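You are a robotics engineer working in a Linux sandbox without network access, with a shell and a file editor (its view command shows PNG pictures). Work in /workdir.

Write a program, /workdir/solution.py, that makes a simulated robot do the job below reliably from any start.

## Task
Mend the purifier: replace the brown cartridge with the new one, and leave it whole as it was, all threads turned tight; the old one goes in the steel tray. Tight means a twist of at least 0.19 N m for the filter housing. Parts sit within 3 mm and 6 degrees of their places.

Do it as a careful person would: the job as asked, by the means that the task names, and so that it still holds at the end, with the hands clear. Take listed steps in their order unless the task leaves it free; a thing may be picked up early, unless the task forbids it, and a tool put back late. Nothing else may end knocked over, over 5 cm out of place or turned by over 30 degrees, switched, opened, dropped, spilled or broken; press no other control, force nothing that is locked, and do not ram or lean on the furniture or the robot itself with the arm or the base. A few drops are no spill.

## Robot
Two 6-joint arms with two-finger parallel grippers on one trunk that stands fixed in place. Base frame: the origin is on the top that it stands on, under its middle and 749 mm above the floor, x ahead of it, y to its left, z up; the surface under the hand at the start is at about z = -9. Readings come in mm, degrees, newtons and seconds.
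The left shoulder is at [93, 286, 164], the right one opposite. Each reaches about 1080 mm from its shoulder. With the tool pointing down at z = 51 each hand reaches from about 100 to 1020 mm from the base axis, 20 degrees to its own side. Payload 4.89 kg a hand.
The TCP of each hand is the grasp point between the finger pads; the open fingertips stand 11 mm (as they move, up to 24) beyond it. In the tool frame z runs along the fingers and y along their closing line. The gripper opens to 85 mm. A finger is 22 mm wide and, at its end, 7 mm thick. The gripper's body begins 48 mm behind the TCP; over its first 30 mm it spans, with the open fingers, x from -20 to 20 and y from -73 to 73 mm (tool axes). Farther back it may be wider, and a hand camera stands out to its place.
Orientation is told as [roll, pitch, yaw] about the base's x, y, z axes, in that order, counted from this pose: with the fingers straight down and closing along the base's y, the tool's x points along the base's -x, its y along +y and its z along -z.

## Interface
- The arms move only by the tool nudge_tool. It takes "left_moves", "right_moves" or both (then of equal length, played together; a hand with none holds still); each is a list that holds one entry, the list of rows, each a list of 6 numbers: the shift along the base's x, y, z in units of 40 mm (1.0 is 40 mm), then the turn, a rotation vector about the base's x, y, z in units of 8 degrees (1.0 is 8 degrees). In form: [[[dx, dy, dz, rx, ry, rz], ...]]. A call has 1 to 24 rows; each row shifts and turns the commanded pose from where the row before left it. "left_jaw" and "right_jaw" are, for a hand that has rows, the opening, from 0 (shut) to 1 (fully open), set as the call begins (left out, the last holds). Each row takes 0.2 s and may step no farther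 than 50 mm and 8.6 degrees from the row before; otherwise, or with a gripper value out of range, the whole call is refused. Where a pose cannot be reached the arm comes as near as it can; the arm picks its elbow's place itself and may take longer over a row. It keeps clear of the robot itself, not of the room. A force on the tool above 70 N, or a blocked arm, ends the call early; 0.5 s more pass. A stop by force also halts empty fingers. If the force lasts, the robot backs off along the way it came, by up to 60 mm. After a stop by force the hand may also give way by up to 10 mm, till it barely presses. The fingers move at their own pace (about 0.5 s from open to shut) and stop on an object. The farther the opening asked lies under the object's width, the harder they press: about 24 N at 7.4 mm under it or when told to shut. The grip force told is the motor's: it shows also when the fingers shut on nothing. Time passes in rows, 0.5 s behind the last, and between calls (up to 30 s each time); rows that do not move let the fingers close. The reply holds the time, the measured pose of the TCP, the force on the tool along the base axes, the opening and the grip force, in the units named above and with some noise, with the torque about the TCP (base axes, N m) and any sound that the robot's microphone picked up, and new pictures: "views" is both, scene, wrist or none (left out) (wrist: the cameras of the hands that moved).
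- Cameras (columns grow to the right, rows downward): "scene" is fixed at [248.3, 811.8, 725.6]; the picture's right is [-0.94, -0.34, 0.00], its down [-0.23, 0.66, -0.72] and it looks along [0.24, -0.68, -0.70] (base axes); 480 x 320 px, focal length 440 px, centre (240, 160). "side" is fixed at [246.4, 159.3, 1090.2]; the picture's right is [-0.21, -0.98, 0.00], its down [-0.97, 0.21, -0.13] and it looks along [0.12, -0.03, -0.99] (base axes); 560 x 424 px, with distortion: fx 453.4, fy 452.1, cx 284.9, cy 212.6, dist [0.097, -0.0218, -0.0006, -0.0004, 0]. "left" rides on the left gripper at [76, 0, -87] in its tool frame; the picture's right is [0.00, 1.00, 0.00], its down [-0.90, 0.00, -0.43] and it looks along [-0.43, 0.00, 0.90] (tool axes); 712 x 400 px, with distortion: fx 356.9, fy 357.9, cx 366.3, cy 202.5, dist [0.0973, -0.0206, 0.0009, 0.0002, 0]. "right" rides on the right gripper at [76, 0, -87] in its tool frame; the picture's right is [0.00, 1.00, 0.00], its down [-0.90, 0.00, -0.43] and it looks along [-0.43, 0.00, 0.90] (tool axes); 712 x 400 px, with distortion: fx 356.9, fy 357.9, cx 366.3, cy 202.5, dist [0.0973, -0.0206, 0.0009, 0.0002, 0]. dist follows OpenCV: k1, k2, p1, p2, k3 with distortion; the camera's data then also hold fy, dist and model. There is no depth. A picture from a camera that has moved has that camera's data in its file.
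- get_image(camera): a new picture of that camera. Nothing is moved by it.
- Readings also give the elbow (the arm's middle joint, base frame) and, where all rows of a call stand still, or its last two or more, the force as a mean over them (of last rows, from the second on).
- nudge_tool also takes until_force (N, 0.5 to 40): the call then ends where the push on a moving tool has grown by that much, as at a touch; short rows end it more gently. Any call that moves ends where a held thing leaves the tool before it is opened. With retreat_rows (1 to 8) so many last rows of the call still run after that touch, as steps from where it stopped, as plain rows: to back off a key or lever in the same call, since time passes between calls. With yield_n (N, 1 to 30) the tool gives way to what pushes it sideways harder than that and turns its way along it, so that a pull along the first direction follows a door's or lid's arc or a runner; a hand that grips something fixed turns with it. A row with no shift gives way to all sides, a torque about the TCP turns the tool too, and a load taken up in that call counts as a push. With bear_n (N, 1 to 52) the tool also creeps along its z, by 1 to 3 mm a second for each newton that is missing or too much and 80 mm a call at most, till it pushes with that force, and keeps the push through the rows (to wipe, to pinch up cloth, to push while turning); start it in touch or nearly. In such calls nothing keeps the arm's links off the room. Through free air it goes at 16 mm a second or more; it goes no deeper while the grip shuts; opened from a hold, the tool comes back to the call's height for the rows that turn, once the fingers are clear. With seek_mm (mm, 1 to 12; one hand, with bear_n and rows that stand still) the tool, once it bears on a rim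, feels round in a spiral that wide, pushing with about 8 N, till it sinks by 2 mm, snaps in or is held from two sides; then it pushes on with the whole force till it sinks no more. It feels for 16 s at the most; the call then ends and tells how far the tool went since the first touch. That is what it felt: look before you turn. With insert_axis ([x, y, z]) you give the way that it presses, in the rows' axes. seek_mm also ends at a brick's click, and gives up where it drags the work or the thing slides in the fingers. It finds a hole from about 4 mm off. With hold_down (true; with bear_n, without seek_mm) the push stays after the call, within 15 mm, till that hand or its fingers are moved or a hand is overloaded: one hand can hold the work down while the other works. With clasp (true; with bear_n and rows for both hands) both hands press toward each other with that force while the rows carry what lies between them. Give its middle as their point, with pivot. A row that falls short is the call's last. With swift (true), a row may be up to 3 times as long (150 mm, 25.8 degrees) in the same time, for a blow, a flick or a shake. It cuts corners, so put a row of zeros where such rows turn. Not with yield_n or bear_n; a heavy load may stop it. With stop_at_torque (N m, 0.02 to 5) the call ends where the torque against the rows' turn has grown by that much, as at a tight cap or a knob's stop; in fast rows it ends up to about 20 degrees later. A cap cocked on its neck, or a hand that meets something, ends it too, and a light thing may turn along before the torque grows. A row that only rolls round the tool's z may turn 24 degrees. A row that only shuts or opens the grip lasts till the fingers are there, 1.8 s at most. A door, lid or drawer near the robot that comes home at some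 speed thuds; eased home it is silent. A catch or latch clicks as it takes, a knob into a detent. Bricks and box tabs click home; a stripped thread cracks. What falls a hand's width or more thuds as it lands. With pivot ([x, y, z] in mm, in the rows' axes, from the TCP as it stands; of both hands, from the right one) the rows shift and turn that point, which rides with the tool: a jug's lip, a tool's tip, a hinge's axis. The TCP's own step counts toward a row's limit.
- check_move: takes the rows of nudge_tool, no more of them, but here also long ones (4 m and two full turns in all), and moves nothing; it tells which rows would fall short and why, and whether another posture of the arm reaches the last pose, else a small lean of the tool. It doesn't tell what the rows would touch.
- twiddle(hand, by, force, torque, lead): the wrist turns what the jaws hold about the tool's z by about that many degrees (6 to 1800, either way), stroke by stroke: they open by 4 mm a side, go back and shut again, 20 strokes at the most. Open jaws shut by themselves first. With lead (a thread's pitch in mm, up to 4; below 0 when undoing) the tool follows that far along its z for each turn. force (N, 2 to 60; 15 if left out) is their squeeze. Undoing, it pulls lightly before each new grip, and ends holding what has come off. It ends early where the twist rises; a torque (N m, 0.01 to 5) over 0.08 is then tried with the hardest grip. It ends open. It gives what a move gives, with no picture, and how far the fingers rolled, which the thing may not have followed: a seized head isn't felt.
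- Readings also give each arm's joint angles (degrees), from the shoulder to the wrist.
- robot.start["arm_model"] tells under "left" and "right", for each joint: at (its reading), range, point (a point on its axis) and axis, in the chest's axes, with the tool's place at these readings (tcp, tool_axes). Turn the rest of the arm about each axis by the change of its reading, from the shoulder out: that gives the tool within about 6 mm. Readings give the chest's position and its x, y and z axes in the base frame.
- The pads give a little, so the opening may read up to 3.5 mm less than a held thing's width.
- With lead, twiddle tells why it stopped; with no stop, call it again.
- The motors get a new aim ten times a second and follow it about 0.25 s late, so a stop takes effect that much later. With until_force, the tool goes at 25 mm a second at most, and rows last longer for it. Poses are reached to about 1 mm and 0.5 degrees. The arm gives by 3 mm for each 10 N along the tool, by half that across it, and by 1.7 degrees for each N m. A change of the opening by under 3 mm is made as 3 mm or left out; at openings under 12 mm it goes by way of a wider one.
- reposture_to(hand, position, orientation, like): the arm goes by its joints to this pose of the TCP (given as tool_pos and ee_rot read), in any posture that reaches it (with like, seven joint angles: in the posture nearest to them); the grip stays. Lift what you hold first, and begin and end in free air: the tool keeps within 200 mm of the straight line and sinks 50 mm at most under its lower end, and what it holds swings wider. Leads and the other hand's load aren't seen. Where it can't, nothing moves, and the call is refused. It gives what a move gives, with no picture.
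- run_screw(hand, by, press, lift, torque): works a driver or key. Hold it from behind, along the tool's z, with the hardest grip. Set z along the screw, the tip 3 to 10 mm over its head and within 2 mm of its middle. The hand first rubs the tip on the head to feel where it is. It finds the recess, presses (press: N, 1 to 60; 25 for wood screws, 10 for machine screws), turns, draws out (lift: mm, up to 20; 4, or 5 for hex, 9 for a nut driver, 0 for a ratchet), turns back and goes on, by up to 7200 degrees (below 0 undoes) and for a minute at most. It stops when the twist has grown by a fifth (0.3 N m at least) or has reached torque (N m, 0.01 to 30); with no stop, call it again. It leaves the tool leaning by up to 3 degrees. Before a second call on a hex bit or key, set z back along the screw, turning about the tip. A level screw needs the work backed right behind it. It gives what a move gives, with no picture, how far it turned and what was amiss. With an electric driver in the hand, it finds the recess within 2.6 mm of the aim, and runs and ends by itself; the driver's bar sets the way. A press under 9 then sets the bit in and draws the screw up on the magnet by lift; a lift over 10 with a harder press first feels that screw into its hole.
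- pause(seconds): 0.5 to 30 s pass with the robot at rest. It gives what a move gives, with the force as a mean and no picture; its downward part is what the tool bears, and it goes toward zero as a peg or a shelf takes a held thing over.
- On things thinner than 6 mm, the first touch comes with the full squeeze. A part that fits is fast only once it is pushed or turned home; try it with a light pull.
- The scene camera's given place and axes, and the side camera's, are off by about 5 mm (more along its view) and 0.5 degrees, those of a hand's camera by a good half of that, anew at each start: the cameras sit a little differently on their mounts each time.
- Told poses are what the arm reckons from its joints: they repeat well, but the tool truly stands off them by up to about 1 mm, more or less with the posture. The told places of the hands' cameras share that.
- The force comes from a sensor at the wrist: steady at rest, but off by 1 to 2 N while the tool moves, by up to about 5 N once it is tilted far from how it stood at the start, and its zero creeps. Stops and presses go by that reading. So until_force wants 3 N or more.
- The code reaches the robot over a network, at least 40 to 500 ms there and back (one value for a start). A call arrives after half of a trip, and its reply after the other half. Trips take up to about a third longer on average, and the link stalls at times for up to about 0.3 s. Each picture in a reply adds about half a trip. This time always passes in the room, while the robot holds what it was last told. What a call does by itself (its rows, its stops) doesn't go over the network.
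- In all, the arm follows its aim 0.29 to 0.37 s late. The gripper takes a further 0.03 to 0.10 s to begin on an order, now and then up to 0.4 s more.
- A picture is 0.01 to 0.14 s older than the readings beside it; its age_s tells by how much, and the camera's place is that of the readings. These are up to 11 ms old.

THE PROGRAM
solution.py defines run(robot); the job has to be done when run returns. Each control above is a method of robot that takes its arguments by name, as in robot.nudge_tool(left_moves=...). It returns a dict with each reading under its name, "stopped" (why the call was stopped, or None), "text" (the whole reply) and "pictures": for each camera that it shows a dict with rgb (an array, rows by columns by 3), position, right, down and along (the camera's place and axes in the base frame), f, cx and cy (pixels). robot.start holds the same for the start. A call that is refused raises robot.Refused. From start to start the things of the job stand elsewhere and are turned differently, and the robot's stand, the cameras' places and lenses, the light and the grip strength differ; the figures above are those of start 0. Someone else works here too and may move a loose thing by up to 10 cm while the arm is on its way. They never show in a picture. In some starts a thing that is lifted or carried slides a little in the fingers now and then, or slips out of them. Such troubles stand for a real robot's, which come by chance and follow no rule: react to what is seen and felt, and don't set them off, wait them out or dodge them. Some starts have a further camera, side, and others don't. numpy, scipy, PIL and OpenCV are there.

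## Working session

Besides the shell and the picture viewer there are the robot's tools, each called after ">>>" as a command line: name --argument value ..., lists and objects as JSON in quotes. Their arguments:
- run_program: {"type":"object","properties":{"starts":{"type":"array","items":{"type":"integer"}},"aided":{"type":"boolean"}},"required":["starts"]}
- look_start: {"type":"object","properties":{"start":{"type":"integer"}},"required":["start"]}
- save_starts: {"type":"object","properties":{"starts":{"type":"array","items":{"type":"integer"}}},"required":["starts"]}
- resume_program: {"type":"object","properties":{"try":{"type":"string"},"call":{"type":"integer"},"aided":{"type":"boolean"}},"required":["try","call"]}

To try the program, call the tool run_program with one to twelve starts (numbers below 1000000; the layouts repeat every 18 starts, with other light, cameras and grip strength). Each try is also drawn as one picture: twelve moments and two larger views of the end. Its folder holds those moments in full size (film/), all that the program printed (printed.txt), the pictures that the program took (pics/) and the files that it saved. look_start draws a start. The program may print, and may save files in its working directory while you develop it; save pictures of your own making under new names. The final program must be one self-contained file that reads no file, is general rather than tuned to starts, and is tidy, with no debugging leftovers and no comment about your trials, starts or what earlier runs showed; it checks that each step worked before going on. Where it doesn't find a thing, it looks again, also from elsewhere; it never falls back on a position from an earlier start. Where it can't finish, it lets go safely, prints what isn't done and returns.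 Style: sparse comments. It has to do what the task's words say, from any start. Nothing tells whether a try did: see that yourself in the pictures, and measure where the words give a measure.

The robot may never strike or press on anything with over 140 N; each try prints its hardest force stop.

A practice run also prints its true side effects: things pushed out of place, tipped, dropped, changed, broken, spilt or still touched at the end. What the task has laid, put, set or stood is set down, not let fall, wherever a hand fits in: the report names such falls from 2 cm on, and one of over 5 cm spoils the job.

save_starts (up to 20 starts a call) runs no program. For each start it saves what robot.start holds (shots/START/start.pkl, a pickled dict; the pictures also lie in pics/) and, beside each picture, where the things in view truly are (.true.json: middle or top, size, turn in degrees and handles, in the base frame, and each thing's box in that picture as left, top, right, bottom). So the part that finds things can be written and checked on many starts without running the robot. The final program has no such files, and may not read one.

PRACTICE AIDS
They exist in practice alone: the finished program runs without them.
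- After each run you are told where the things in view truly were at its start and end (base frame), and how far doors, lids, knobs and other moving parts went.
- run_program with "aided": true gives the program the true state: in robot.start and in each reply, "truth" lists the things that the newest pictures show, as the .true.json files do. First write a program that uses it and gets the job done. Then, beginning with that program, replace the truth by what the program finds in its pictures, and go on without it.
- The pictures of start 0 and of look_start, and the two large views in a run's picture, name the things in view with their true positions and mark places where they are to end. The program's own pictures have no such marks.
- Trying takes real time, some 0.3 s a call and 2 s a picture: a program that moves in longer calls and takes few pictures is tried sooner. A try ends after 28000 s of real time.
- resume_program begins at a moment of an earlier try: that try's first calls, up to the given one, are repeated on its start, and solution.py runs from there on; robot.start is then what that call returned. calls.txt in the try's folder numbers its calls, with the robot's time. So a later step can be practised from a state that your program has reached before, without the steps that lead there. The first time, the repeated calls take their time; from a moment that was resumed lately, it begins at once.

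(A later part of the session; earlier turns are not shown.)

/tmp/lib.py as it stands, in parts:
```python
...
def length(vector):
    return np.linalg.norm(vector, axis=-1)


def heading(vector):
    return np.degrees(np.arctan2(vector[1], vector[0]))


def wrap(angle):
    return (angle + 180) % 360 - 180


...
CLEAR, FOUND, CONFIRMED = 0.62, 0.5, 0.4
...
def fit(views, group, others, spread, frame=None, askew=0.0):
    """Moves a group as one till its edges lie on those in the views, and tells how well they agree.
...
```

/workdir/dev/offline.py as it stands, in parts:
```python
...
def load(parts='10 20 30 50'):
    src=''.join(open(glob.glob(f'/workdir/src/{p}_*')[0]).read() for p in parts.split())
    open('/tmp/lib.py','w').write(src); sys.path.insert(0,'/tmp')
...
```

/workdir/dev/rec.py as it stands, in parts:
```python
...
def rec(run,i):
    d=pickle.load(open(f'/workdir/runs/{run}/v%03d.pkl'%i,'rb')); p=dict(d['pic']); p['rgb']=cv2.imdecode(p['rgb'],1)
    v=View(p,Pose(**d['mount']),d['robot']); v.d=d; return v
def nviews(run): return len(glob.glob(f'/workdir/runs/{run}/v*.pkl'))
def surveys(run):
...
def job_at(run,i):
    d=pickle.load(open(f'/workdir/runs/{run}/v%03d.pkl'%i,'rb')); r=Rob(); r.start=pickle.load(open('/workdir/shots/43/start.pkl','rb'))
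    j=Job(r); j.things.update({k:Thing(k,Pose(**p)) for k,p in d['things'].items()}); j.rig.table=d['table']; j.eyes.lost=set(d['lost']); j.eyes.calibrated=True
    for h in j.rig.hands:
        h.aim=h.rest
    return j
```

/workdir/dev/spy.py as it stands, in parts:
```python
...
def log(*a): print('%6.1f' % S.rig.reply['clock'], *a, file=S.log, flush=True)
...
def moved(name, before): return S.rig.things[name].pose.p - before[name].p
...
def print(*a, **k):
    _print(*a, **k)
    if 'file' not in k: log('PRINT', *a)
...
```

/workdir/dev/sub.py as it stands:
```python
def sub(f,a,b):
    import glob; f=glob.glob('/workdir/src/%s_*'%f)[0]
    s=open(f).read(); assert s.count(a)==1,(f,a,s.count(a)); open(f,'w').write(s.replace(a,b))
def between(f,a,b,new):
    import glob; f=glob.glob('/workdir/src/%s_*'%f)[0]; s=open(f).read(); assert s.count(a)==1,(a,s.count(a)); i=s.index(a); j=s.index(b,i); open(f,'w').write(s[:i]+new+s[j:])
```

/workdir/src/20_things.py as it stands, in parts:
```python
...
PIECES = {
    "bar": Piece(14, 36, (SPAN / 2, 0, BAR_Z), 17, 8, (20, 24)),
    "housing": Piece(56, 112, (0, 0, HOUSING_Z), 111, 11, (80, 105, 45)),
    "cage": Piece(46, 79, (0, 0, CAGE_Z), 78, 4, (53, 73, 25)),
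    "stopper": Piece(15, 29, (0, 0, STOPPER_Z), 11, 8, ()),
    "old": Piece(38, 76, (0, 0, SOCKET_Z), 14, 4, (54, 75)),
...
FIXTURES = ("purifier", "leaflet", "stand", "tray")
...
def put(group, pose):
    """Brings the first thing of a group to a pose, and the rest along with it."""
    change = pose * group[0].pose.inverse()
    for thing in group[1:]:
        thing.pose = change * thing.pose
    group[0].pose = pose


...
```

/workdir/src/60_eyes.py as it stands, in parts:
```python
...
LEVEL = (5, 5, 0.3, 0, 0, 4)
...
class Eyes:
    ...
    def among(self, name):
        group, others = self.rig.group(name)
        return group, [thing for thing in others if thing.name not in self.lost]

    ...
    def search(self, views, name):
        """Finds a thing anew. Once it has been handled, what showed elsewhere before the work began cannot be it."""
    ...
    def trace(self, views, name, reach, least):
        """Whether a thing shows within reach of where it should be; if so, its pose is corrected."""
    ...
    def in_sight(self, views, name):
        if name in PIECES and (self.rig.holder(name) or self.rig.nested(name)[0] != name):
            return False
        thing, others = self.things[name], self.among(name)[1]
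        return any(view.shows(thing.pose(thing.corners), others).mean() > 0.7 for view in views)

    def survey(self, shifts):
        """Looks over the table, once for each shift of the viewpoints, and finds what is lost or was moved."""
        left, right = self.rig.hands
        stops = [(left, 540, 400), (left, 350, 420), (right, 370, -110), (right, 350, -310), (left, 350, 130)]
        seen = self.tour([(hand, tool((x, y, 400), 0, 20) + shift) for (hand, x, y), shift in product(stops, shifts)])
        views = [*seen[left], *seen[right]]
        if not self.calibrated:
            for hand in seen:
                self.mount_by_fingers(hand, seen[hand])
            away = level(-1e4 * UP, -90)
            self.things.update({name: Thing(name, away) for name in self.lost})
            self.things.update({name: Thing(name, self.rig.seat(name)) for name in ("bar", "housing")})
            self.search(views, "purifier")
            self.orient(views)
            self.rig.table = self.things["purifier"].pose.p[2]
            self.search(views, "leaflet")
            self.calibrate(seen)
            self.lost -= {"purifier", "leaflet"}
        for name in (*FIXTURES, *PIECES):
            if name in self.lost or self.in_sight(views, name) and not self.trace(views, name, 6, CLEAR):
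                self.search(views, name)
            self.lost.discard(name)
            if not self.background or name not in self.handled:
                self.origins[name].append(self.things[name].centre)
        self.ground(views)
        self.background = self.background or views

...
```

>>> run_program --starts '[3997,3999,4000,4001,4002,4004,4005,4006,4007,4009,4010,4012]' --aided true

```text
start 3997: the program ran to its end; ended at 869 s after 381 calls; force stops 0; side effects: none; picture: runs/052_start3997/film.png
truly, at the start (base frame, mm): purifier base middle [236.0, 114.0, 89.0], turned -90.0 degrees; new cartridge middle [298.0, 413.0, 14.0], turned 128.0 degrees; carbon block middle [236.0, 94.0, 81.0], turned -90.0 degrees; guard cage middle [235.0, 189.0, 85.0], turned -90.0 degrees; guard cage middle [236.0, 94.0, 85.0], turned -90.0 degrees; locking bar middle [236.0, 142.0, 160.0], turned -90.0 degrees; filter housing middle [235.0, 189.0, 94.0], turned -90.0 degrees; filter housing middle [236.0, 94.0, 94.0], turned -90.0 degrees; brown cartridge middle [235.0, 189.0, 81.0], turned -90.0 degrees; scrap top [312.0, -238.0, 0.0], turned -78.0 degrees; purifier leaflet middle [493.0, 6.0, 128.0], turned -80.0 degrees; peg stand middle [205.0, 321.0, 9.0], turned -76.0 degrees; steel tray middle [312.0, -238.0, 16.0], turned -78.0 degrees
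truly, at the end (base frame, mm): purifier base middle [236.0, 115.0, 89.0], turned -89.0 degrees; new cartridge middle [235.0, 190.0, 81.0], turned -15.0 degrees; carbon block middle [236.0, 95.0, 81.0], turned -89.0 degrees; guard cage middle [235.0, 189.0, 85.0], turned -72.0 degrees; guard cage middle [236.0, 95.0, 85.0], turned -89.0 degrees; locking bar middle [235.0, 143.0, 160.0], turned -89.0 degrees; filter housing middle [235.0, 190.0, 94.0], turned -63.0 degrees; filter housing middle [236.0, 95.0, 94.0], turned -89.0 degrees; brown cartridge middle [312.0, -239.0, 41.0], turned -83.0 degrees; scrap top [312.0, -238.0, 0.0], turned -78.0 degrees
Trying to take the locking bar off: the bar is not in the fingers
Trying to put the brown cartridge in the tray: the old does not come free
Trying to put the brown cartridge in the tray: the old is not in the fingers
Trying to put the cage back: the cage is not in the fingers
The cartridge is replaced and the purifier is closed.

start 3999: the program ran to its end; ended at 768 s after 361 calls; force stops 0; side effects: none; picture: runs/052_start3999/film.png
truly, at the start (base frame, mm): purifier base middle [279.0, 186.0, 87.0], turned -99.0 degrees; new cartridge middle [358.0, 367.0, 13.0], turned 42.0 degrees; carbon block middle [276.0, 166.0, 80.0], turned -99.0 degrees; guard cage middle [290.0, 260.0, 84.0], turned -99.0 degrees; guard cage middle [276.0, 166.0, 84.0], turned -99.0 degrees; locking bar middle [283.0, 213.0, 158.0], turned -99.0 degrees; filter housing middle [290.0, 260.0, 93.0], turned -99.0 degrees; filter housing middle [276.0, 166.0, 93.0], turned -99.0 degrees; brown cartridge middle [290.0, 260.0, 80.0], turned -99.0 degrees; scrap top [398.0, -145.0, -1.0], turned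 -119.0 degrees; peg stand middle [286.0, 474.0, 8.0], turned -108.0 degrees; steel tray middle [398.0, -145.0, 15.0], turned -119.0 degrees
truly, at the end (base frame, mm): purifier base middle [278.0, 185.0, 87.0], turned -98.0 degrees; new cartridge middle [289.0, 260.0, 80.0], turned 66.0 degrees; carbon block middle [275.0, 166.0, 80.0], turned -98.0 degrees; guard cage middle [290.0, 260.0, 84.0], turned -100.0 degrees; guard cage middle [275.0, 166.0, 84.0], turned -98.0 degrees; locking bar middle [283.0, 213.0, 158.0], turned -98.0 degrees; filter housing middle [289.0, 260.0, 93.0], turned -82.0 degrees; filter housing middle [275.0, 166.0, 93.0], turned -98.0 degrees; brown cartridge middle [398.0, -147.0, 40.0], turned 150.0 degrees; scrap top [398.0, -145.0, -1.0], turned -119.0 degrees; purifier leaflet middle [569.0, 184.0, 127.0], turned -79.0 degrees; peg stand middle [286.0, 474.0, 8.0], turned -108.0 degrees
Trying to unscrew the housing: the housing is not in the fingers
Trying to take the cage off: the cage is not in the fingers
Trying to put the brown cartridge in the tray: the old does not come free
The cartridge is replaced and the purifier is closed.

start 4000: the program ran to its end; ended at 875 s after 372 calls; force stops 0; side effects: none; picture: runs/052_start4000/film.png
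truly, at the start (base frame, mm): purifier base middle [318.0, 13.0, 88.0], turned -115.0 degrees; new cartridge middle [268.0, 454.0, 14.0], turned -18.0 degrees; guard cage middle [349.0, 81.0, 84.0], turned -115.0 degrees; guard cage middle [309.0, -5.0, 84.0], turned -115.0 degrees; locking bar middle [329.0, 38.0, 159.0], turned -115.0 degrees; filter housing middle [349.0, 81.0, 93.0], turned -115.0 degrees; filter housing middle [309.0, -5.0, 93.0], turned -115.0 degrees; scrap top [251.0, -293.0, -1.0], turned -119.0 degrees; purifier leaflet middle [553.0, -55.0, 127.0], turned -86.0 degrees; steel tray middle [251.0, -293.0, 15.0], turned -119.0 degrees; peg stand middle [356.0, 292.0, 8.0], turned -114.0 degrees
truly, at the end (base frame, mm): purifier base middle [318.0, 14.0, 88.0], turned -114.0 degrees; new cartridge middle [349.0, 83.0, 80.0], turned -157.0 degrees; guard cage middle [349.0, 83.0, 84.0], turned -114.0 degrees; guard cage middle [309.0, -4.0, 84.0], turned -114.0 degrees; locking bar middle [329.0, 40.0, 159.0], turned -115.0 degrees; filter housing middle [349.0, 83.0, 93.0], turned 151.0 degrees; filter housing middle [310.0, -4.0, 93.0], turned -114.0 degrees; brown cartridge middle [271.0, -305.0, 40.0], turned 155.0 degrees; scrap top [251.0, -293.0, -1.0], turned -119.0 degrees; peg stand middle [356.0, 292.0, 8.0], turned -114.0 degrees
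Trying to unscrew the housing: the housing is not in the fingers
Trying to put the cage back: the cage is not in the fingers
Trying to put the locking bar back: the bar is not in the fingers
The cartridge is replaced and the purifier is closed.

start 4001: the program ran to its end; ended at 703 s after 318 calls; force stops 0; side effects: none; picture: runs/052_start4001/film.png
truly, at the start (base frame, mm): purifier base middle [253.0, 82.0, 90.0], turned -89.0 degrees; new cartridge middle [358.0, 315.0, 50.0], turned 160.0 degrees; carbon block middle [254.0, 62.0, 82.0], turned -89.0 degrees; guard cage middle [252.0, 157.0, 86.0], turned -89.0 degrees; guard cage middle [254.0, 62.0, 86.0], turned -89.0 degrees; locking bar middle [253.0, 110.0, 160.0], turned -89.0 degrees; filter housing middle [252.0, 157.0, 95.0], turned -89.0 degrees; filter housing middle [254.0, 62.0, 95.0], turned -89.0 degrees; brown cartridge middle [252.0, 157.0, 82.0], turned -89.0 degrees; scrap top [217.0, -210.0, 1.0], turned -74.0 degrees; purifier leaflet middle [543.0, 48.0, 129.0], turned -114.0 degrees; peg stand middle [387.0, 351.0, 10.0], turned -86.0 degrees
truly, at the end (base frame, mm): purifier base middle [253.0, 84.0, 90.0], turned -89.0 degrees; new cartridge middle [252.0, 159.0, 82.0], turned 101.0 degrees; carbon block middle [253.0, 64.0, 82.0], turned -89.0 degrees; guard cage middle [253.0, 158.0, 86.0], turned -86.0 degrees; guard cage middle [253.0, 64.0, 86.0], turned -89.0 degrees; locking bar middle [253.0, 111.0, 160.0], turned -90.0 degrees; filter housing middle [252.0, 159.0, 95.0], turned -62.0 degrees; filter housing middle [253.0, 64.0, 95.0], turned -89.0 degrees; brown cartridge middle [229.0, -175.0, 42.0], turned -147.0 degrees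; scrap top [217.0, -210.0, 1.0], turned -74.0 degrees; peg stand middle [387.0, 351.0, 10.0], turned -86.0 degrees
Trying to take the locking bar off: the bar is not in the fingers
Trying to screw the housing tight: the housing is not in the fingers
The cartridge is replaced and the purifier is closed.

start 4002: the program ran to its end; ended at 768 s after 370 calls; force stops 0; side effects: none; picture: runs/052_start4002/film.png
truly, at the start (base frame, mm): purifier base middle [271.0, 19.0, 86.0], turned -102.0 degrees; new cartridge middle [198.0, 248.0, 12.0], turned 131.0 degrees; carbon block middle [267.0, 0.0, 79.0], turned -102.0 degrees; guard cage middle [288.0, 92.0, 83.0], turned -102.0 degrees; guard cage middle [267.0, 0.0, 83.0], turned -102.0 degrees; locking bar middle [277.0, 46.0, 157.0], turned -102.0 degrees; filter housing middle [288.0, 92.0, 92.0], turned -102.0 degrees; filter housing middle [267.0, 0.0, 92.0], turned -102.0 degrees; brown cartridge middle [288.0, 92.0, 79.0], turned -102.0 degrees; scrap top [174.0, -256.0, -2.0], turned -118.0 degrees; purifier leaflet middle [480.0, -138.0, 126.0], turned -87.0 degrees; peg stand middle [309.0, 315.0, 7.0], turned -112.0 degrees
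truly, at the end (base frame, mm): purifier base middle [271.0, 20.0, 86.0], turned -102.0 degrees; new cartridge middle [287.0, 93.0, 79.0], turned -89.0 degrees; carbon block middle [267.0, 0.0, 79.0], turned -102.0 degrees; guard cage middle [287.0, 93.0, 83.0], turned -102.0 degrees; guard cage middle [267.0, 0.0, 83.0], turned -102.0 degrees; locking bar middle [278.0, 46.0, 157.0], turned -102.0 degrees; filter housing middle [287.0, 93.0, 92.0], turned -168.0 degrees; filter housing middle [267.0, 0.0, 92.0], turned -102.0 degrees; brown cartridge middle [192.0, -268.0, 39.0], turned 176.0 degrees; scrap top [174.0, -256.0, -2.0], turned -118.0 degrees; purifier leaflet middle [480.0, -138.0, 126.0], turned -87.0 degrees; peg stand middle [309.0, 315.0, 7.0], turned -112.0 degrees
Trying to unscrew the housing: the housing is not in the fingers
Trying to put the brown cartridge in the tray: the old does not come free
Trying to put the cage back: the cage is not in the fingers
The cartridge is replaced and the purifier is closed.

start 4004: the program ran to its end; ended at 1133 s after 482 calls; force stops 0; side effects: none; picture: runs/052_start4004/film.png
truly, at the start (base frame, mm): purifier base middle [347.0, 151.0, 86.0], turned -139.0 degrees; new cartridge middle [534.0, 291.0, 12.0], turned -108.0 degrees; carbon block middle [332.0, 138.0, 78.0], turned -139.0 degrees; guard cage middle [404.0, 200.0, 82.0], turned -139.0 degrees; guard cage middle [332.0, 138.0, 82.0], turned -139.0 degrees; locking bar middle [368.0, 169.0, 157.0], turned -139.0 degrees; filter housing middle [404.0, 200.0, 92.0], turned -139.0 degrees; filter housing middle [332.0, 138.0, 92.0], turned -139.0 degrees; brown cartridge middle [404.0, 200.0, 78.0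], turned -139.0 degrees; scrap top [250.0, -223.0, -3.0], turned -69.0 degrees; purifier leaflet middle [558.0, -8.0, 126.0], turned -106.0 degrees; peg stand middle [449.0, 346.0, 6.0], turned -109.0 degrees; steel tray middle [250.0, -223.0, 13.0], turned -69.0 degrees
truly, at the end (base frame, mm): purifier base middle [347.0, 152.0, 86.0], turned -138.0 degrees; new cartridge middle [403.0, 202.0, 78.0], turned -2.0 degrees; carbon block middle [332.0, 138.0, 78.0], turned -138.0 degrees; guard cage middle [403.0, 202.0, 82.0], turned -139.0 degrees; guard cage middle [332.0, 138.0, 82.0], turned -138.0 degrees; locking bar middle [368.0, 170.0, 157.0], turned -139.0 degrees; filter housing middle [403.0, 202.0, 92.0], turned -85.0 degrees; filter housing middle [332.0, 139.0, 92.0], turned -138.0 degrees; brown cartridge middle [271.0, -216.0, 39.0], turned 89.0 degrees; scrap top [250.0, -223.0, -3.0], turned -69.0 degrees; peg stand middle [449.0, 346.0, 6.0], turned -109.0 degrees
Trying to take the locking bar off: the bar is not in the fingers
Trying to put the new cartridge in: stopped in row 5 (left hand): the held thing left the tool; the commanded pose is now the measured one
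Trying to put the new cartridge in: the new is not in the fingers
Trying to put the cage back: the cage is not in the fingers
Trying to put the locking bar back: the bar does not come free
Trying to put the locking bar back: the bar is not where it was
The cartridge is replaced and the purifier is closed.

start 4005: the program ran to its end; ended at 908 s after 342 calls; force stops 0; side effects: none; picture: runs/052_start4005/film.png
truly, at the start (base frame, mm): purifier base middle [214.0, 94.0, 84.0], turned -127.0 degrees; new cartridge middle [259.0, 297.0, 10.0], turned -58.0 degrees; carbon block middle [202.0, 78.0, 76.0], turned -127.0 degrees; guard cage middle [259.0, 155.0, 80.0], turned -127.0 degrees; guard cage middle [202.0, 78.0, 80.0], turned -127.0 degrees; locking bar middle [230.0, 117.0, 155.0], turned -127.0 degrees; filter housing middle [259.0, 155.0, 89.0], turned -127.0 degrees; filter housing middle [202.0, 78.0, 89.0], turned -127.0 degrees; brown cartridge middle [259.0, 155.0, 76.0], turned -127.0 degrees; scrap top [301.0, -197.0, -5.0], turned -76.0 degrees; purifier leaflet middle [540.0, 176.0, 123.0], turned -83.0 degrees; steel tray middle [301.0, -197.0, 11.0], turned -76.0 degrees; peg stand middle [334.0, 397.0, 4.0], turned -86.0 degrees
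truly, at the end (base frame, mm): 
Trying to unscrew the housing: the housing is not in the fingers
Trying to draw the stopper: the cage is not where it was
Trying to draw the stopper: the cage is nowhere to be seen
Trying to draw the stopper: the cage is nowhere to be seen
Trying to draw the stopper: the cage is nowhere to be seen
Trying to draw the stopper: the cage is nowhere to be seen
Trying to draw the stopper: the cage is nowhere to be seen
Trying to draw the stopper: the cage is nowhere to be seen
Trying to draw the stopper: the cage is nowhere to be seen
Trying to draw the stopper: the cage is nowhere to be seen
Trying to draw the stopper: the cage is nowhere to be seen
Not done: draw the stopper, take the cage off, put the brown cartridge in the tray, put the new cartridge in, put the cage back, press the stopper home, screw the housing tight, put the locking bar back, take the hands away

start 4006: the program ran to its end; ended at 932 s after 373 calls; force stops 0; side effects: none; picture: runs/052_start4006/film.png
truly, at the start (base frame, mm): purifier base middle [318.0, 95.0, 92.0], turned -74.0 degrees; new cartridge middle [354.0, 390.0, 52.0], turned -123.0 degrees; carbon block middle [324.0, 76.0, 84.0], turned -74.0 degrees; guard cage middle [297.0, 167.0, 88.0], turned -74.0 degrees; guard cage middle [324.0, 76.0, 88.0], turned -74.0 degrees; locking bar middle [311.0, 122.0, 163.0], turned -74.0 degrees; filter housing middle [297.0, 167.0, 97.0], turned -74.0 degrees; filter housing middle [324.0, 76.0, 97.0], turned -74.0 degrees; brown cartridge middle [297.0, 167.0, 84.0], turned -74.0 degrees; scrap top [387.0, -152.0, 3.0], turned -81.0 degrees; purifier leaflet middle [591.0, 186.0, 131.0], turned -88.0 degrees; steel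 tray middle [387.0, -152.0, 19.0], turned -81.0 degrees; peg stand middle [312.0, 423.0, 12.0], turned -82.0 degrees
truly, at the end (base frame, mm): purifier base middle [318.0, 95.0, 92.0], turned -74.0 degrees; new cartridge middle [296.0, 168.0, 84.0], turned 159.0 degrees; carbon block middle [323.0, 76.0, 84.0], turned -74.0 degrees; guard cage middle [296.0, 166.0, 88.0], turned -79.0 degrees; guard cage middle [323.0, 76.0, 88.0], turned -74.0 degrees; locking bar middle [310.0, 122.0, 163.0], turned -74.0 degrees; filter housing middle [296.0, 167.0, 97.0], turned -33.0 degrees; filter housing middle [323.0, 76.0, 97.0], turned -74.0 degrees; brown cartridge middle [387.0, -153.0, 44.0], turned -60.0 degrees; scrap top [387.0, -152.0, 3.0], turned -81.0 degrees; purifier leaflet middle [591.0, 186.0, 131.0], turned -88.0 degrees; peg stand middle [312.0, 425.0, 12.0], turned -84.0 degrees
Trying to put the new cartridge in: the new does not come free
Trying to put the new cartridge in: the new is not where it was
Trying to put the cage back: the cage is not in the fingers
Trying to screw the housing tight: the housing is not in the fingers
The cartridge is replaced and the purifier is closed.

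start 4007: the program ran to its end; ended at 834 s after 354 calls; force stops 0; side effects: none; picture: runs/052_start4007/film.png
truly, at the start (base frame, mm): purifier base middle [216.0, 108.0, 92.0], turned -127.0 degrees; new cartridge middle [381.0, 482.0, 18.0], turned -33.0 degrees; carbon block middle [204.0, 92.0, 84.0], turned -127.0 degrees; guard cage middle [261.0, 168.0, 88.0], turned -127.0 degrees; guard cage middle [204.0, 92.0, 88.0], turned -127.0 degrees; locking bar middle [232.0, 130.0, 163.0], turned -127.0 degrees; filter housing middle [261.0, 168.0, 97.0], turned -127.0 degrees; filter housing middle [204.0, 92.0, 97.0], turned -127.0 degrees; brown cartridge middle [261.0, 168.0, 84.0], turned -127.0 degrees; scrap top [278.0, -211.0, 3.0], turned -99.0 degrees; purifier leaflet middle [513.0, 44.0, 132.0], turned -85.0 degrees; steel tray middle [278.0, -211.0, 19.0], turned -99.0 degrees; peg stand middle [288.0, 405.0, 12.0], turned -121.0 degrees
truly, at the end (base frame, mm): purifier base middle [215.0, 108.0, 92.0], turned -126.0 degrees; new cartridge middle [260.0, 169.0, 84.0], turned -104.0 degrees; carbon block middle [204.0, 92.0, 84.0], turned -126.0 degrees; guard cage middle [260.0, 169.0, 88.0], turned -125.0 degrees; guard cage middle [204.0, 92.0, 88.0], turned -126.0 degrees; locking bar middle [232.0, 130.0, 163.0], turned -127.0 degrees; filter housing middle [260.0, 169.0, 97.0], turned -133.0 degrees; filter housing middle [203.0, 92.0, 97.0], turned -126.0 degrees; brown cartridge middle [279.0, -212.0, 45.0], turned -148.0 degrees; scrap top [278.0, -211.0, 3.0], turned -99.0 degrees; peg stand middle [288.0, 405.0, 12.0], turned -121.0 degrees
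Trying to take the locking bar off: the bar is not in the fingers
Trying to unscrew the housing: the housing is not in the fingers
Trying to put the brown cartridge in the tray: the old is not in the fingers
The cartridge is replaced and the purifier is closed.

start 4009: the program ran to its end; ended at 844 s after 344 calls; force stops 0; side effects: none; picture: runs/052_start4009/film.png
truly, at the start (base frame, mm): purifier base middle [218.0, -23.0, 93.0], turned -137.0 degrees; new cartridge middle [383.0, 254.0, 53.0], turned -110.0 degrees; carbon block middle [203.0, -36.0, 85.0], turned -137.0 degrees; guard cage middle [273.0, 28.0, 89.0], turned -137.0 degrees; guard cage middle [203.0, -36.0, 89.0], turned -137.0 degrees; locking bar middle [238.0, -4.0, 164.0], turned -137.0 degrees; filter housing middle [273.0, 28.0, 98.0], turned -137.0 degrees; filter housing middle [203.0, -36.0, 98.0], turned -137.0 degrees; brown cartridge middle [273.0, 28.0, 85.0], turned -137.0 degrees; scrap top [245.0, -358.0, 4.0], turned -138.0 degrees; purifier leaflet middle [526.0, -123.0, 132.0], turned -104.0 degrees; peg stand middle [391.0, 284.0, 13.0], turned -91.0 degrees
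truly, at the end (base frame, mm): purifier base middle [218.0, -22.0, 93.0], turned -137.0 degrees; new cartridge middle [273.0, 29.0, 85.0], turned 143.0 degrees; carbon block middle [203.0, -36.0, 85.0], turned -137.0 degrees; guard cage middle [273.0, 29.0, 89.0], turned -131.0 degrees; guard cage middle [203.0, -36.0, 89.0], turned -137.0 degrees; locking bar middle [238.0, -4.0, 164.0], turned -138.0 degrees; filter housing middle [272.0, 29.0, 98.0], turned -22.0 degrees; filter housing middle [203.0, -36.0, 98.0], turned -137.0 degrees; brown cartridge middle [268.0, -337.0, 45.0], turned 149.0 degrees; scrap top [245.0, -358.0, 4.0], turned -138.0 degrees; peg stand middle [391.0, 284.0, 13.0], turned -91.0 degrees; purifier leaflet middle [526.0, -123.0, 132.0], turned -104.0 degrees
Trying to screw the housing tight: the housing is not in the fingers
Trying to put the locking bar back: the bar does not come free
Trying to put the locking bar back: the bar is not where it was
Trying to put the locking bar back: the bar is not in the fingers
The cartridge is replaced and the purifier is closed.

start 4010: the program ran to its end; ended at 967 s after 417 calls; force stops 0; side effects: none; picture: runs/052_start4010/film.png
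truly, at the start (base frame, mm): purifier base middle [311.0, 63.0, 85.0], turned -134.0 degrees; new cartridge middle [468.0, 353.0, 10.0], turned -126.0 degrees; carbon block middle [297.0, 49.0, 77.0], turned -134.0 degrees; guard cage middle [362.0, 117.0, 81.0], turned -134.0 degrees; guard cage middle [297.0, 49.0, 81.0], turned -134.0 degrees; locking bar middle [330.0, 83.0, 155.0], turned -134.0 degrees; filter housing middle [362.0, 117.0, 90.0], turned -134.0 degrees; filter housing middle [297.0, 49.0, 90.0], turned -134.0 degrees; brown cartridge middle [362.0, 117.0, 77.0], turned -134.0 degrees; scrap top [263.0, -206.0, -4.0], turned -103.0 degrees; purifier leaflet middle [552.0, 27.0, 124.0], turned -104.0 degrees; peg stand middle [348.0, 393.0, 5.0], turned -127.0 degrees
truly, at the end (base frame, mm): purifier base middle [310.0, 64.0, 85.0], turned -133.0 degrees; new cartridge middle [362.0, 118.0, 77.0], turned 140.0 degrees; carbon block middle [297.0, 49.0, 77.0], turned -133.0 degrees; guard cage middle [362.0, 118.0, 81.0], turned -134.0 degrees; guard cage middle [297.0, 49.0, 81.0], turned -133.0 degrees; locking bar middle [330.0, 83.0, 155.0], turned -133.0 degrees; filter housing middle [362.0, 118.0, 90.0], turned 33.0 degrees; filter housing middle [297.0, 49.0, 90.0], turned -133.0 degrees; brown cartridge middle [263.0, -206.0, 37.0], turned 179.0 degrees; scrap top [263.0, -206.0, -4.0], turned -103.0 degrees; peg stand middle [348.0, 393.0, 5.0], turned -127.0 degrees
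Trying to unscrew the housing: the housing is not in the fingers
Trying to take the cage off: the cage is not in the fingers
Trying to screw the housing tight: the housing is not in the fingers
Trying to put the locking bar back: the bar is not where it was
The cartridge is replaced and the purifier is closed.

start 4012: the program ran to its end; ended at 721 s after 323 calls; force stops 0; side effects: none; picture: runs/052_start4012/film.png
truly, at the start (base frame, mm): purifier base middle [276.0, 199.0, 90.0], turned -52.0 degrees; new cartridge middle [356.0, 434.0, 50.0], turned 161.0 degrees; carbon block middle [289.0, 183.0, 82.0], turned -52.0 degrees; guard cage middle [230.0, 257.0, 86.0], turned -52.0 degrees; guard cage middle [289.0, 183.0, 86.0], turned -52.0 degrees; locking bar middle [259.0, 220.0, 161.0], turned -52.0 degrees; filter housing middle [230.0, 257.0, 95.0], turned -52.0 degrees; filter housing middle [289.0, 183.0, 95.0], turned -52.0 degrees; brown cartridge middle [230.0, 257.0, 82.0], turned -52.0 degrees; scrap top [269.0, -185.0, 1.0], turned -89.0 degrees; purifier leaflet middle [536.0, 83.0, 130.0], turned -84.0 degrees; peg stand middle [312.0, 420.0, 10.0], turned -104.0 degrees; steel tray middle [269.0, -185.0, 17.0], turned -89.0 degrees
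truly, at the end (base frame, mm): purifier base middle [276.0, 199.0, 90.0], turned -52.0 degrees; new cartridge middle [229.0, 258.0, 82.0], turned 54.0 degrees; carbon block middle [288.0, 183.0, 82.0], turned -52.0 degrees; guard cage middle [230.0, 257.0, 86.0], turned -52.0 degrees; guard cage middle [288.0, 183.0, 86.0], turned -52.0 degrees; locking bar middle [259.0, 220.0, 161.0], turned -52.0 degrees; filter housing middle [229.0, 258.0, 95.0], turned -140.0 degrees; filter housing middle [288.0, 183.0, 95.0], turned -52.0 degrees; brown cartridge middle [270.0, -187.0, 42.0], turned -91.0 degrees; scrap top [269.0, -185.0, 1.0], turned -89.0 degrees; peg stand middle [312.0, 419.0, 10.0], turned -104.0 degrees
Trying to unscrew the housing: the housing is not in the fingers
Trying to put the new cartridge in: the new is not in the fingers
The cartridge is replaced and the purifier is closed.
```

```bash
cd /workdir; sed -n '/STEP unscrew/,$p' runs/052_start4005/log.txt | cut -c1-170 | head -50; grep -h "FORCE STOP" runs/052*/log.txt | head
```

```text
 168.4 STEP unscrew the housing
 175.1  confirm v17 l housing 0.79 [-1.1 -0.4  0.1]  
 180.8  confirm v18 l housing 0.76 [0.2 0.6 0.1]  
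 183.0   close housing 56.0 29.5 [0.  1.3 1.1] 
 189.1   close housing 56.0 29.7 [-0.1 -0.9  0.7] 
 192.7   stroke [320.   0.] [258.7 154.4 137.5] [0.5 0.2 0.6] -0.06
 194.2   touch unscrew [ 0.5  0.  -5. ] [-0.1  0.1  0.1] True
 202.0   close housing 55.6 30.0 [1.3 2.6 0.9] 
 205.6   stroke [320.   0.] [258.8 154.2 139.9] [ 0.8 -0.2 -3. ] -0.05
 207.2   touch unscrew [ 0.5 -0.2 -4.8] [ 0.   0.  -1.2] True
 215.2   close housing 55.6 29.7 [1.  2.1 1. ] 
 218.8   stroke [320.   0.] [258.7 154.5 141.8] [ 1.5  3.6 -2.5] -0.05
 220.2   touch unscrew [ 0.4  0.2 -5.2] [ 0.4  0.2 -0.5] True
 228.4   close housing 56.0 29.3 [2.  5.  1.4] 
 232.0   stroke [320.   0.] [257.8 153.8 145. ] [ 3.   0.5 -0.5] 0.0
 237.1 DROP ('unscrew', 'housing', 9) [257.  153.7 194.7]
 239.4   touch lift [ -1.3  -0.7 -85.6] [-0.1 -0.2  0.1] True
 239.4 PRINT Trying to unscrew the housing: the housing is not in the fingers
 263.1  search purifier 0.59 [107.5  79.6  -8.7] tilt 0   39s
 263.1  search housing 0.87 [259.1 153.9  30.6] tilt 0   7s
 263.1 STEP draw the stopper
 300.2  confirm v24 l cage 0.15 [0. 0. 0.]  FAIL
 300.2 PRINT Trying to draw the stopper: the cage is not where it was
 319.7  search purifier 0.59 [107.4  75.9  -8.5] tilt 0   39s
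 319.7  search cage 0.14 [107.4  75.9  39.8] tilt 0  FAIL 27s
 319.7 PRINT Trying to draw the stopper: the cage is nowhere to be seen
 378.7  search purifier 0.56 [145.7   1.4  -8.7] tilt 0   76s
 378.7  search cage 0.12 [145.7   1.4  39.6] tilt 0  FAIL 70s
 378.7 PRINT Trying to draw the stopper: the cage is nowhere to be seen
 437.0  search purifier 0.56 [145.9   1.3  -8.7] tilt 0   86s
 437.0  search cage 0.12 [145.9   1.3  39.6] tilt 0  FAIL 72s
 437.0 PRINT Trying to draw the stopper: the cage is nowhere to be seen
 509.2  search purifier 0.57 [145.8   1.4  -8.7] tilt 0   91s
 509.2  search cage 0.11 [145.8   1.4  39.6] tilt 0  FAIL 81s
 509.2 PRINT Trying to draw the stopper: the cage is nowhere to be seen
 582.0  search purifier 0.57 [145.8   1.4  -8.7] tilt 0   89s
 582.0  search cage 0.11 [145.8   1.4  39.6] tilt 0  FAIL 82s
 582.0 PRINT Trying to draw the stopper: the cage is nowhere to be seen
 655.1  search purifier 0.58 [145.8   1.4  -8.8] tilt 0   85s
 655.1  search cage 0.12 [145.8   1.4  39.5] tilt 0  FAIL 79s
 655.1 PRINT Trying to draw the stopper: the cage is nowhere to be seen
 728.2  search purifier 0.58 [145.7   1.3  -8.7] tilt 0   80s
 728.2  search cage 0.12 [145.7   1.3  39.6] tilt 0  FAIL 75s
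 728.2 PRINT Trying to draw the stopper: the cage is nowhere to be seen
 801.1  search purifier 0.58 [145.7   1.5  -8.7] tilt 0   84s
 801.1  search cage 0.12 [145.7   1.5  39.6] tilt 0  FAIL 81s
 801.1 PRINT Trying to draw the stopper: the cage is nowhere to be seen
 874.0  search purifier 0.57 [145.7   1.4  -8.9] tilt 0   82s
 874.0  search cage 0.11 [145.7   1.4  39.4] tilt 0  FAIL 79s
 874.0 PRINT Trying to draw the stopper: the cage is nowhere to be seen
```

View /workdir/runs/052_start4005/film.png

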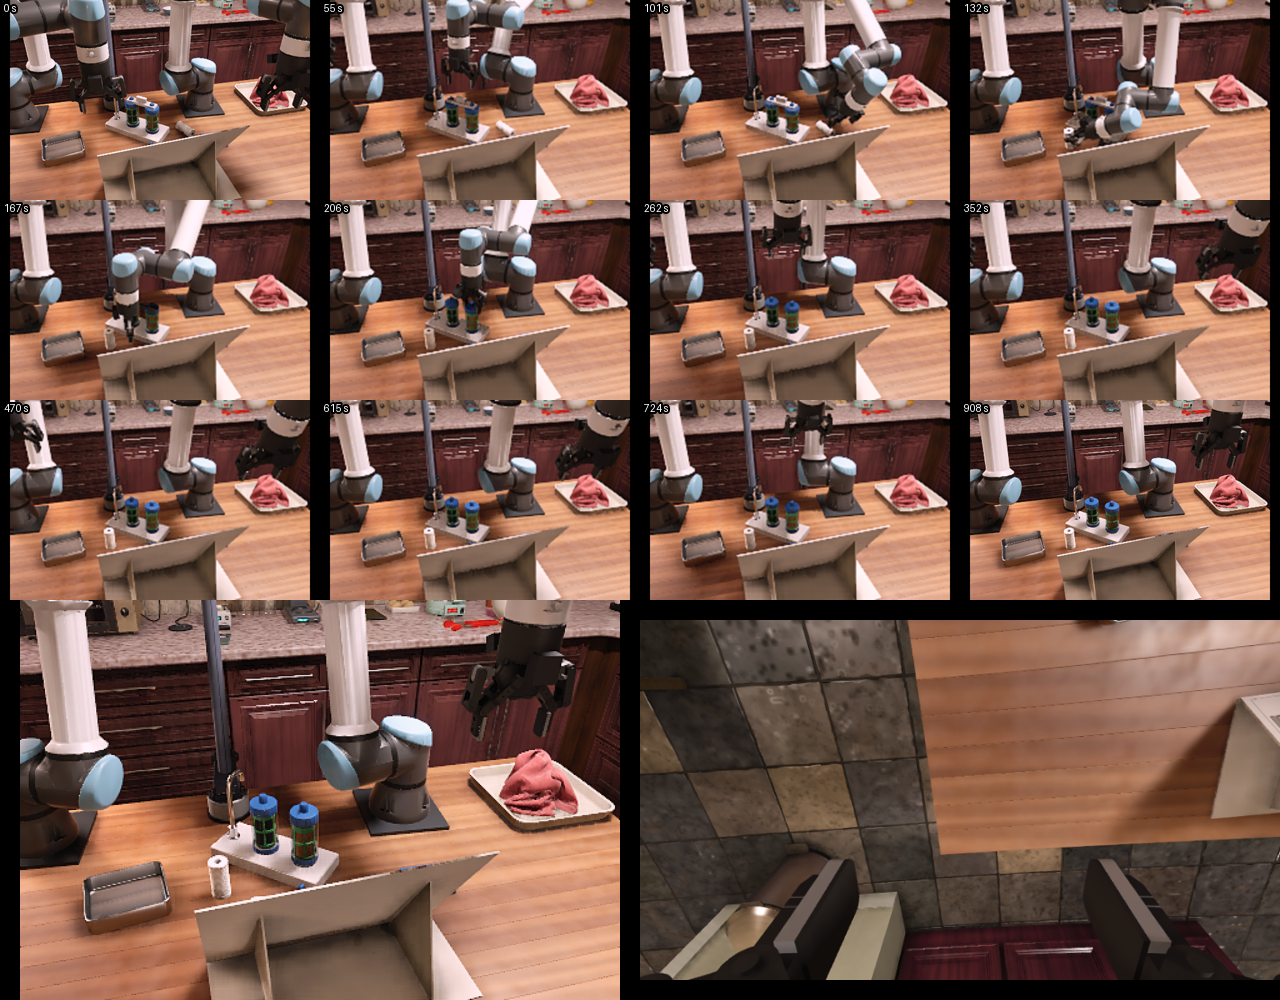

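```bash
cd /workdir/dev && cat > t_4005.py <<'E'
from rec import *
for run in sorted(os.path.basename(r) for r in glob.glob('/workdir/runs/05[2]_*')+glob.glob('/workdir/runs/042_*')):
    for idx in surveys(run)[1:4]:
        if len(idx)<5: continue
        j=job_at(run,idx[-1]); e=j.eyes; views=[rec(run,i) for i in idx]; out=[]
        for n in (*FIXTURES,*PIECES):
            if n in e.lost or not e.in_sight(views,n): continue
            g,o=e.among(n); p=g[0].pose
            out.append('%s %.2f'%(n[:4],fit(views,g,o,LEVEL))); put(g,p)
            if n=='purifier': out.append('(bare %.2f)'%fit(views,g[:1],o+g[1:],LEVEL)); g[0].pose=p
        print(run[9:],idx[0],e.lost,*out,flush=True)
E
timeout 570 python3 t_4005.py
```

```text
1009 11 {'new'} puri 0.82 (bare 0.86) stan 0.88 tray 0.80 bar 0.81 hous 0.79
1019 19 {'housing'} puri 0.82 (bare 0.88) stan 0.84 tray 0.83 bar 0.84 cage 0.76 new 0.88
1019 36 {'new'} puri 0.90 (bare 0.90) stan 0.84 tray 0.79 bar 0.71 hous 0.78 cage 0.79
1020 25 {'old'} puri 0.86 (bare 0.86) stan 0.90 tray 0.82 bar 0.89 hous 0.84 cage 0.83 new 0.94
1020 40 {'cage'} puri 0.90 (bare 0.90) stan 0.88 tray 0.77 bar 0.89 hous 0.84 new 0.84
1021 25 {'old'} puri 0.91 (bare 0.91) stan 0.95 tray 0.62 bar 0.89 cage 0.82 new 0.92
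1021 44 {'housing'} puri 0.82 (bare 0.91) stan 0.96 tray 0.61 bar 0.90 cage 0.70
1021 49 {'housing'} puri 0.84 (bare 0.92) stan 0.93 tray 0.63 bar 0.90 cage 0.74
1022 29 {'old'} puri 0.84 (bare 0.84) stan 0.90 tray 0.92 bar 0.80 hous 0.83 cage 0.80 new 0.93
1022 35 {'old'} puri 0.87 (bare 0.87) stan 0.92 tray 0.92 bar 0.81 hous 0.80 cage 0.81 new 0.95
1023 15 {'housing'} puri 0.52 (bare 0.82) stan 0.89 tray 0.70 bar 0.82 cage 0.15 new 0.90
1023 40 {'cage'} puri 0.83 (bare 0.87) stan 0.91 tray 0.80 bar 0.82 hous 0.87 new 0.72
1024 21 {'cage'} puri 0.75 (bare 0.88) stan 0.84 tray 0.64 bar 0.86 hous 0.88 new 0.92
1024 40 {'cage'} puri 0.89 (bare 0.89) stan 0.89 tray 0.66 bar 0.86 hous 0.89 new 0.85
3997 15 {'bar'} puri 0.71 (bare 0.79) stan 0.85 tray 0.86 hous 0.67 new 0.90
3997 39 {'old'} puri 0.89 (bare 0.89) stan 0.85 tray 0.90 bar 0.87 hous 0.84 cage 0.84 new 0.89
3999 19 {'housing'} puri 0.70 (bare 0.89) leaf 0.81 stan 0.89 tray 0.83 bar 0.75 new 0.92
3999 32 {'cage'} puri 0.82 (bare 0.92) leaf 0.81 stan 0.89 tray 0.82 bar 0.75 hous 0.86 new 0.94
4000 19 {'housing'} puri 0.57 (bare 0.83) stan 0.91 tray 0.72 bar 0.86 cage 0.17 new 0.87
4000 44 {'cage'} puri 0.85 (bare 0.90) stan 0.90 tray 0.71 bar 0.85 hous 0.83 new 0.77
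4000 61 {'bar'} puri 0.81 (bare 0.87) stan 0.89 tray 0.71 hous 0.86
4001 11 {'bar'} puri 0.70 (bare 0.75) stan 0.89 tray 0.74 hous 0.68 new 0.92
4001 44 {'housing'} puri 0.82 (bare 0.86) stan 0.89 tray 0.78 bar 0.72 cage 0.75
4002 19 {'housing'} puri 0.64 (bare 0.87) stan 0.91 tray 0.76 bar 0.85 new 0.92
4002 46 {'cage'} puri 0.89 (bare 0.90) stan 0.93 tray 0.79 bar 0.86 hous 0.86 new 0.83
4004 15 {'bar'} puri 0.72 (bare 0.79) stan 0.88 tray 0.81 hous 0.71 new 0.87
4004 40 {'new'} puri 0.89 (bare 0.89) stan 0.88 tray 0.82 bar 0.89 hous 0.85 cage 0.83
4004 47 {'new'} puri 0.92 (bare 0.92) stan 0.84 tray 0.87 bar 0.88 hous 0.85 cage 0.83
4005 19 {'housing'} puri 0.58 (bare 0.85) leaf 0.86 stan 0.90 tray 0.67 bar 0.86 new 0.90
4005 25 {'cage'} puri 0.59 (bare 0.63) leaf 0.85 stan 0.91 tray 0.69 bar 0.85 hous 0.87 new 0.87
4006 34 {'new'} puri 0.67 (bare 0.88) leaf 0.85 stan 0.91 tray 0.89 bar 0.90 hous 0.89 cage 0.81
4006 54 {'cage'} puri 0.89 (bare 0.89) leaf 0.77 stan 0.88 tray 0.87 bar 0.92 hous 0.88 new 0.83
4006 65 {'housing'} puri 0.84 (bare 0.89) leaf 0.77 stan 0.87 tray 0.86 bar 0.88 cage 0.76
4007 15 {'bar'} puri 0.73 (bare 0.74) stan 0.80 tray 0.89 hous 0.75 new 0.94
4007 26 {'housing'} puri 0.59 (bare 0.83) stan 0.78 tray 0.89 bar 0.88 cage 0.15 new 0.94
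4007 43 {'old'} puri 0.87 (bare 0.87) stan 0.81 tray 0.89 bar 0.87 hous 0.85 cage 0.84 new 0.94
4009 37 {'housing'} puri 0.82 (bare 0.91) stan 0.93 tray 0.66 bar 0.92 cage 0.70
4009 50 {'bar'} puri 0.83 (bare 0.89) stan 0.91 tray 0.69 hous 0.88
4009 64 {'bar'} puri 0.71 (bare 0.87) stan 0.89 tray 0.70 hous 0.66
4010 19 {'housing'} puri 0.57 (bare 0.81) stan 0.91 tray 0.84 bar 0.86 cage 0.17 new 0.93
4010 32 {'cage'} puri 0.67 (bare 0.86) stan 0.93 tray 0.88 bar 0.87 hous 0.85 new 0.93
4010 55 {'housing'} puri 0.81 (bare 0.86) stan 0.91 tray 0.85 bar 0.87 cage 0.75
4012 15 {'housing'} puri 0.67 (bare 0.87) stan 0.88 tray 0.84 bar 0.76 new 0.93
4012 36 {'new'} puri 0.91 (bare 0.91) stan 0.75 tray 0.80 bar 0.76 hous 0.88 cage 0.83
```

```bash
cd /workdir/dev && python3 - <<'E'
from sub import *
sub(60,'''    def survey(self, shifts):
''','''    def moved(self, views, name):
        """Whether a thing is seen to be gone from its place, whatever became of what rides on it."""
        group, others = self.among(name)
        return (self.in_sight(views, name) and not self.trace(views, name, 6, CLEAR)
                and fit(views, [copy(group[0])], group[1:] + others, LEVEL) < CLEAR)

    def survey(self, shifts):
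''')
sub(60,'''if name in self.lost or self.in_sight(views, name) and not self.trace(views, name, 6, CLEAR):''','''if name in self.lost or self.moved(views, name):''')
E
python3 - <<'E'
from rec import *
for run,k in (('052_start4005',1),('042_start1023',1),('052_start4000',1)):
    idx=surveys(run)[k]; j=job_at(run,idx[-1]); views=[rec(run,i) for i in idx]
    print(run,{n:bool(j.eyes.moved(views,n)) for n in FIXTURES})
for run in ['042_start1009','042_start1010','042_start1018','042_start1019','042_start1021','042_start1022','052_start4001','052_start4007','052_start4009','052_start4012']:
    steps={};s=''
    for l in open(f'/workdir/runs/{run}/log.txt'):
        if 'STEP' in l: s=l.split('STEP')[1].strip()
        m=re.search(r' v(\d+) ',l)
        if m: steps[int(m.group(1))]=s
    out=[];last=0
    for i in range(9,nviews(run)+1):
        d=pickle.load(open(f'/workdir/runs/{run}/v%03d.pkl'%i,'rb')); T=d['truth'] or []
        c=[t for t in T if t['name']=='guard cage' and length(np.array(t['centre'])[:2]-d['things']['cage']['p'][:2])<20]
        if c:
            y=wrap(c[0]['yaw']-heading(d['things']['cage']['R'][:,0]))
            if abs(y-last)>1.5: out.append('%s v%d %+.0f'%(steps.get(i,'survey'),i,y)); last=y
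    print(run,out)
E
```

```text
052_start4005 {'purifier': False, 'leaflet': False, 'stand': False, 'tray': False}
042_start1023 {'purifier': False, 'leaflet': False, 'stand': False, 'tray': False}
052_start4000 {'purifier': False, 'leaflet': False, 'stand': False, 'tray': False}
042_start1009 ['unscrew the housing v26 +3']
042_start1010 ['screw the housing tight v38 -2']
042_start1018 []
042_start1019 []
042_start1021 ['screw the housing tight v70 +2']
042_start1022 []
052_start4001 ['unscrew the housing v22 +2']
052_start4007 ['survey v26 +2']
052_start4009 ['take the cage off v21 +6']
052_start4012 []
```

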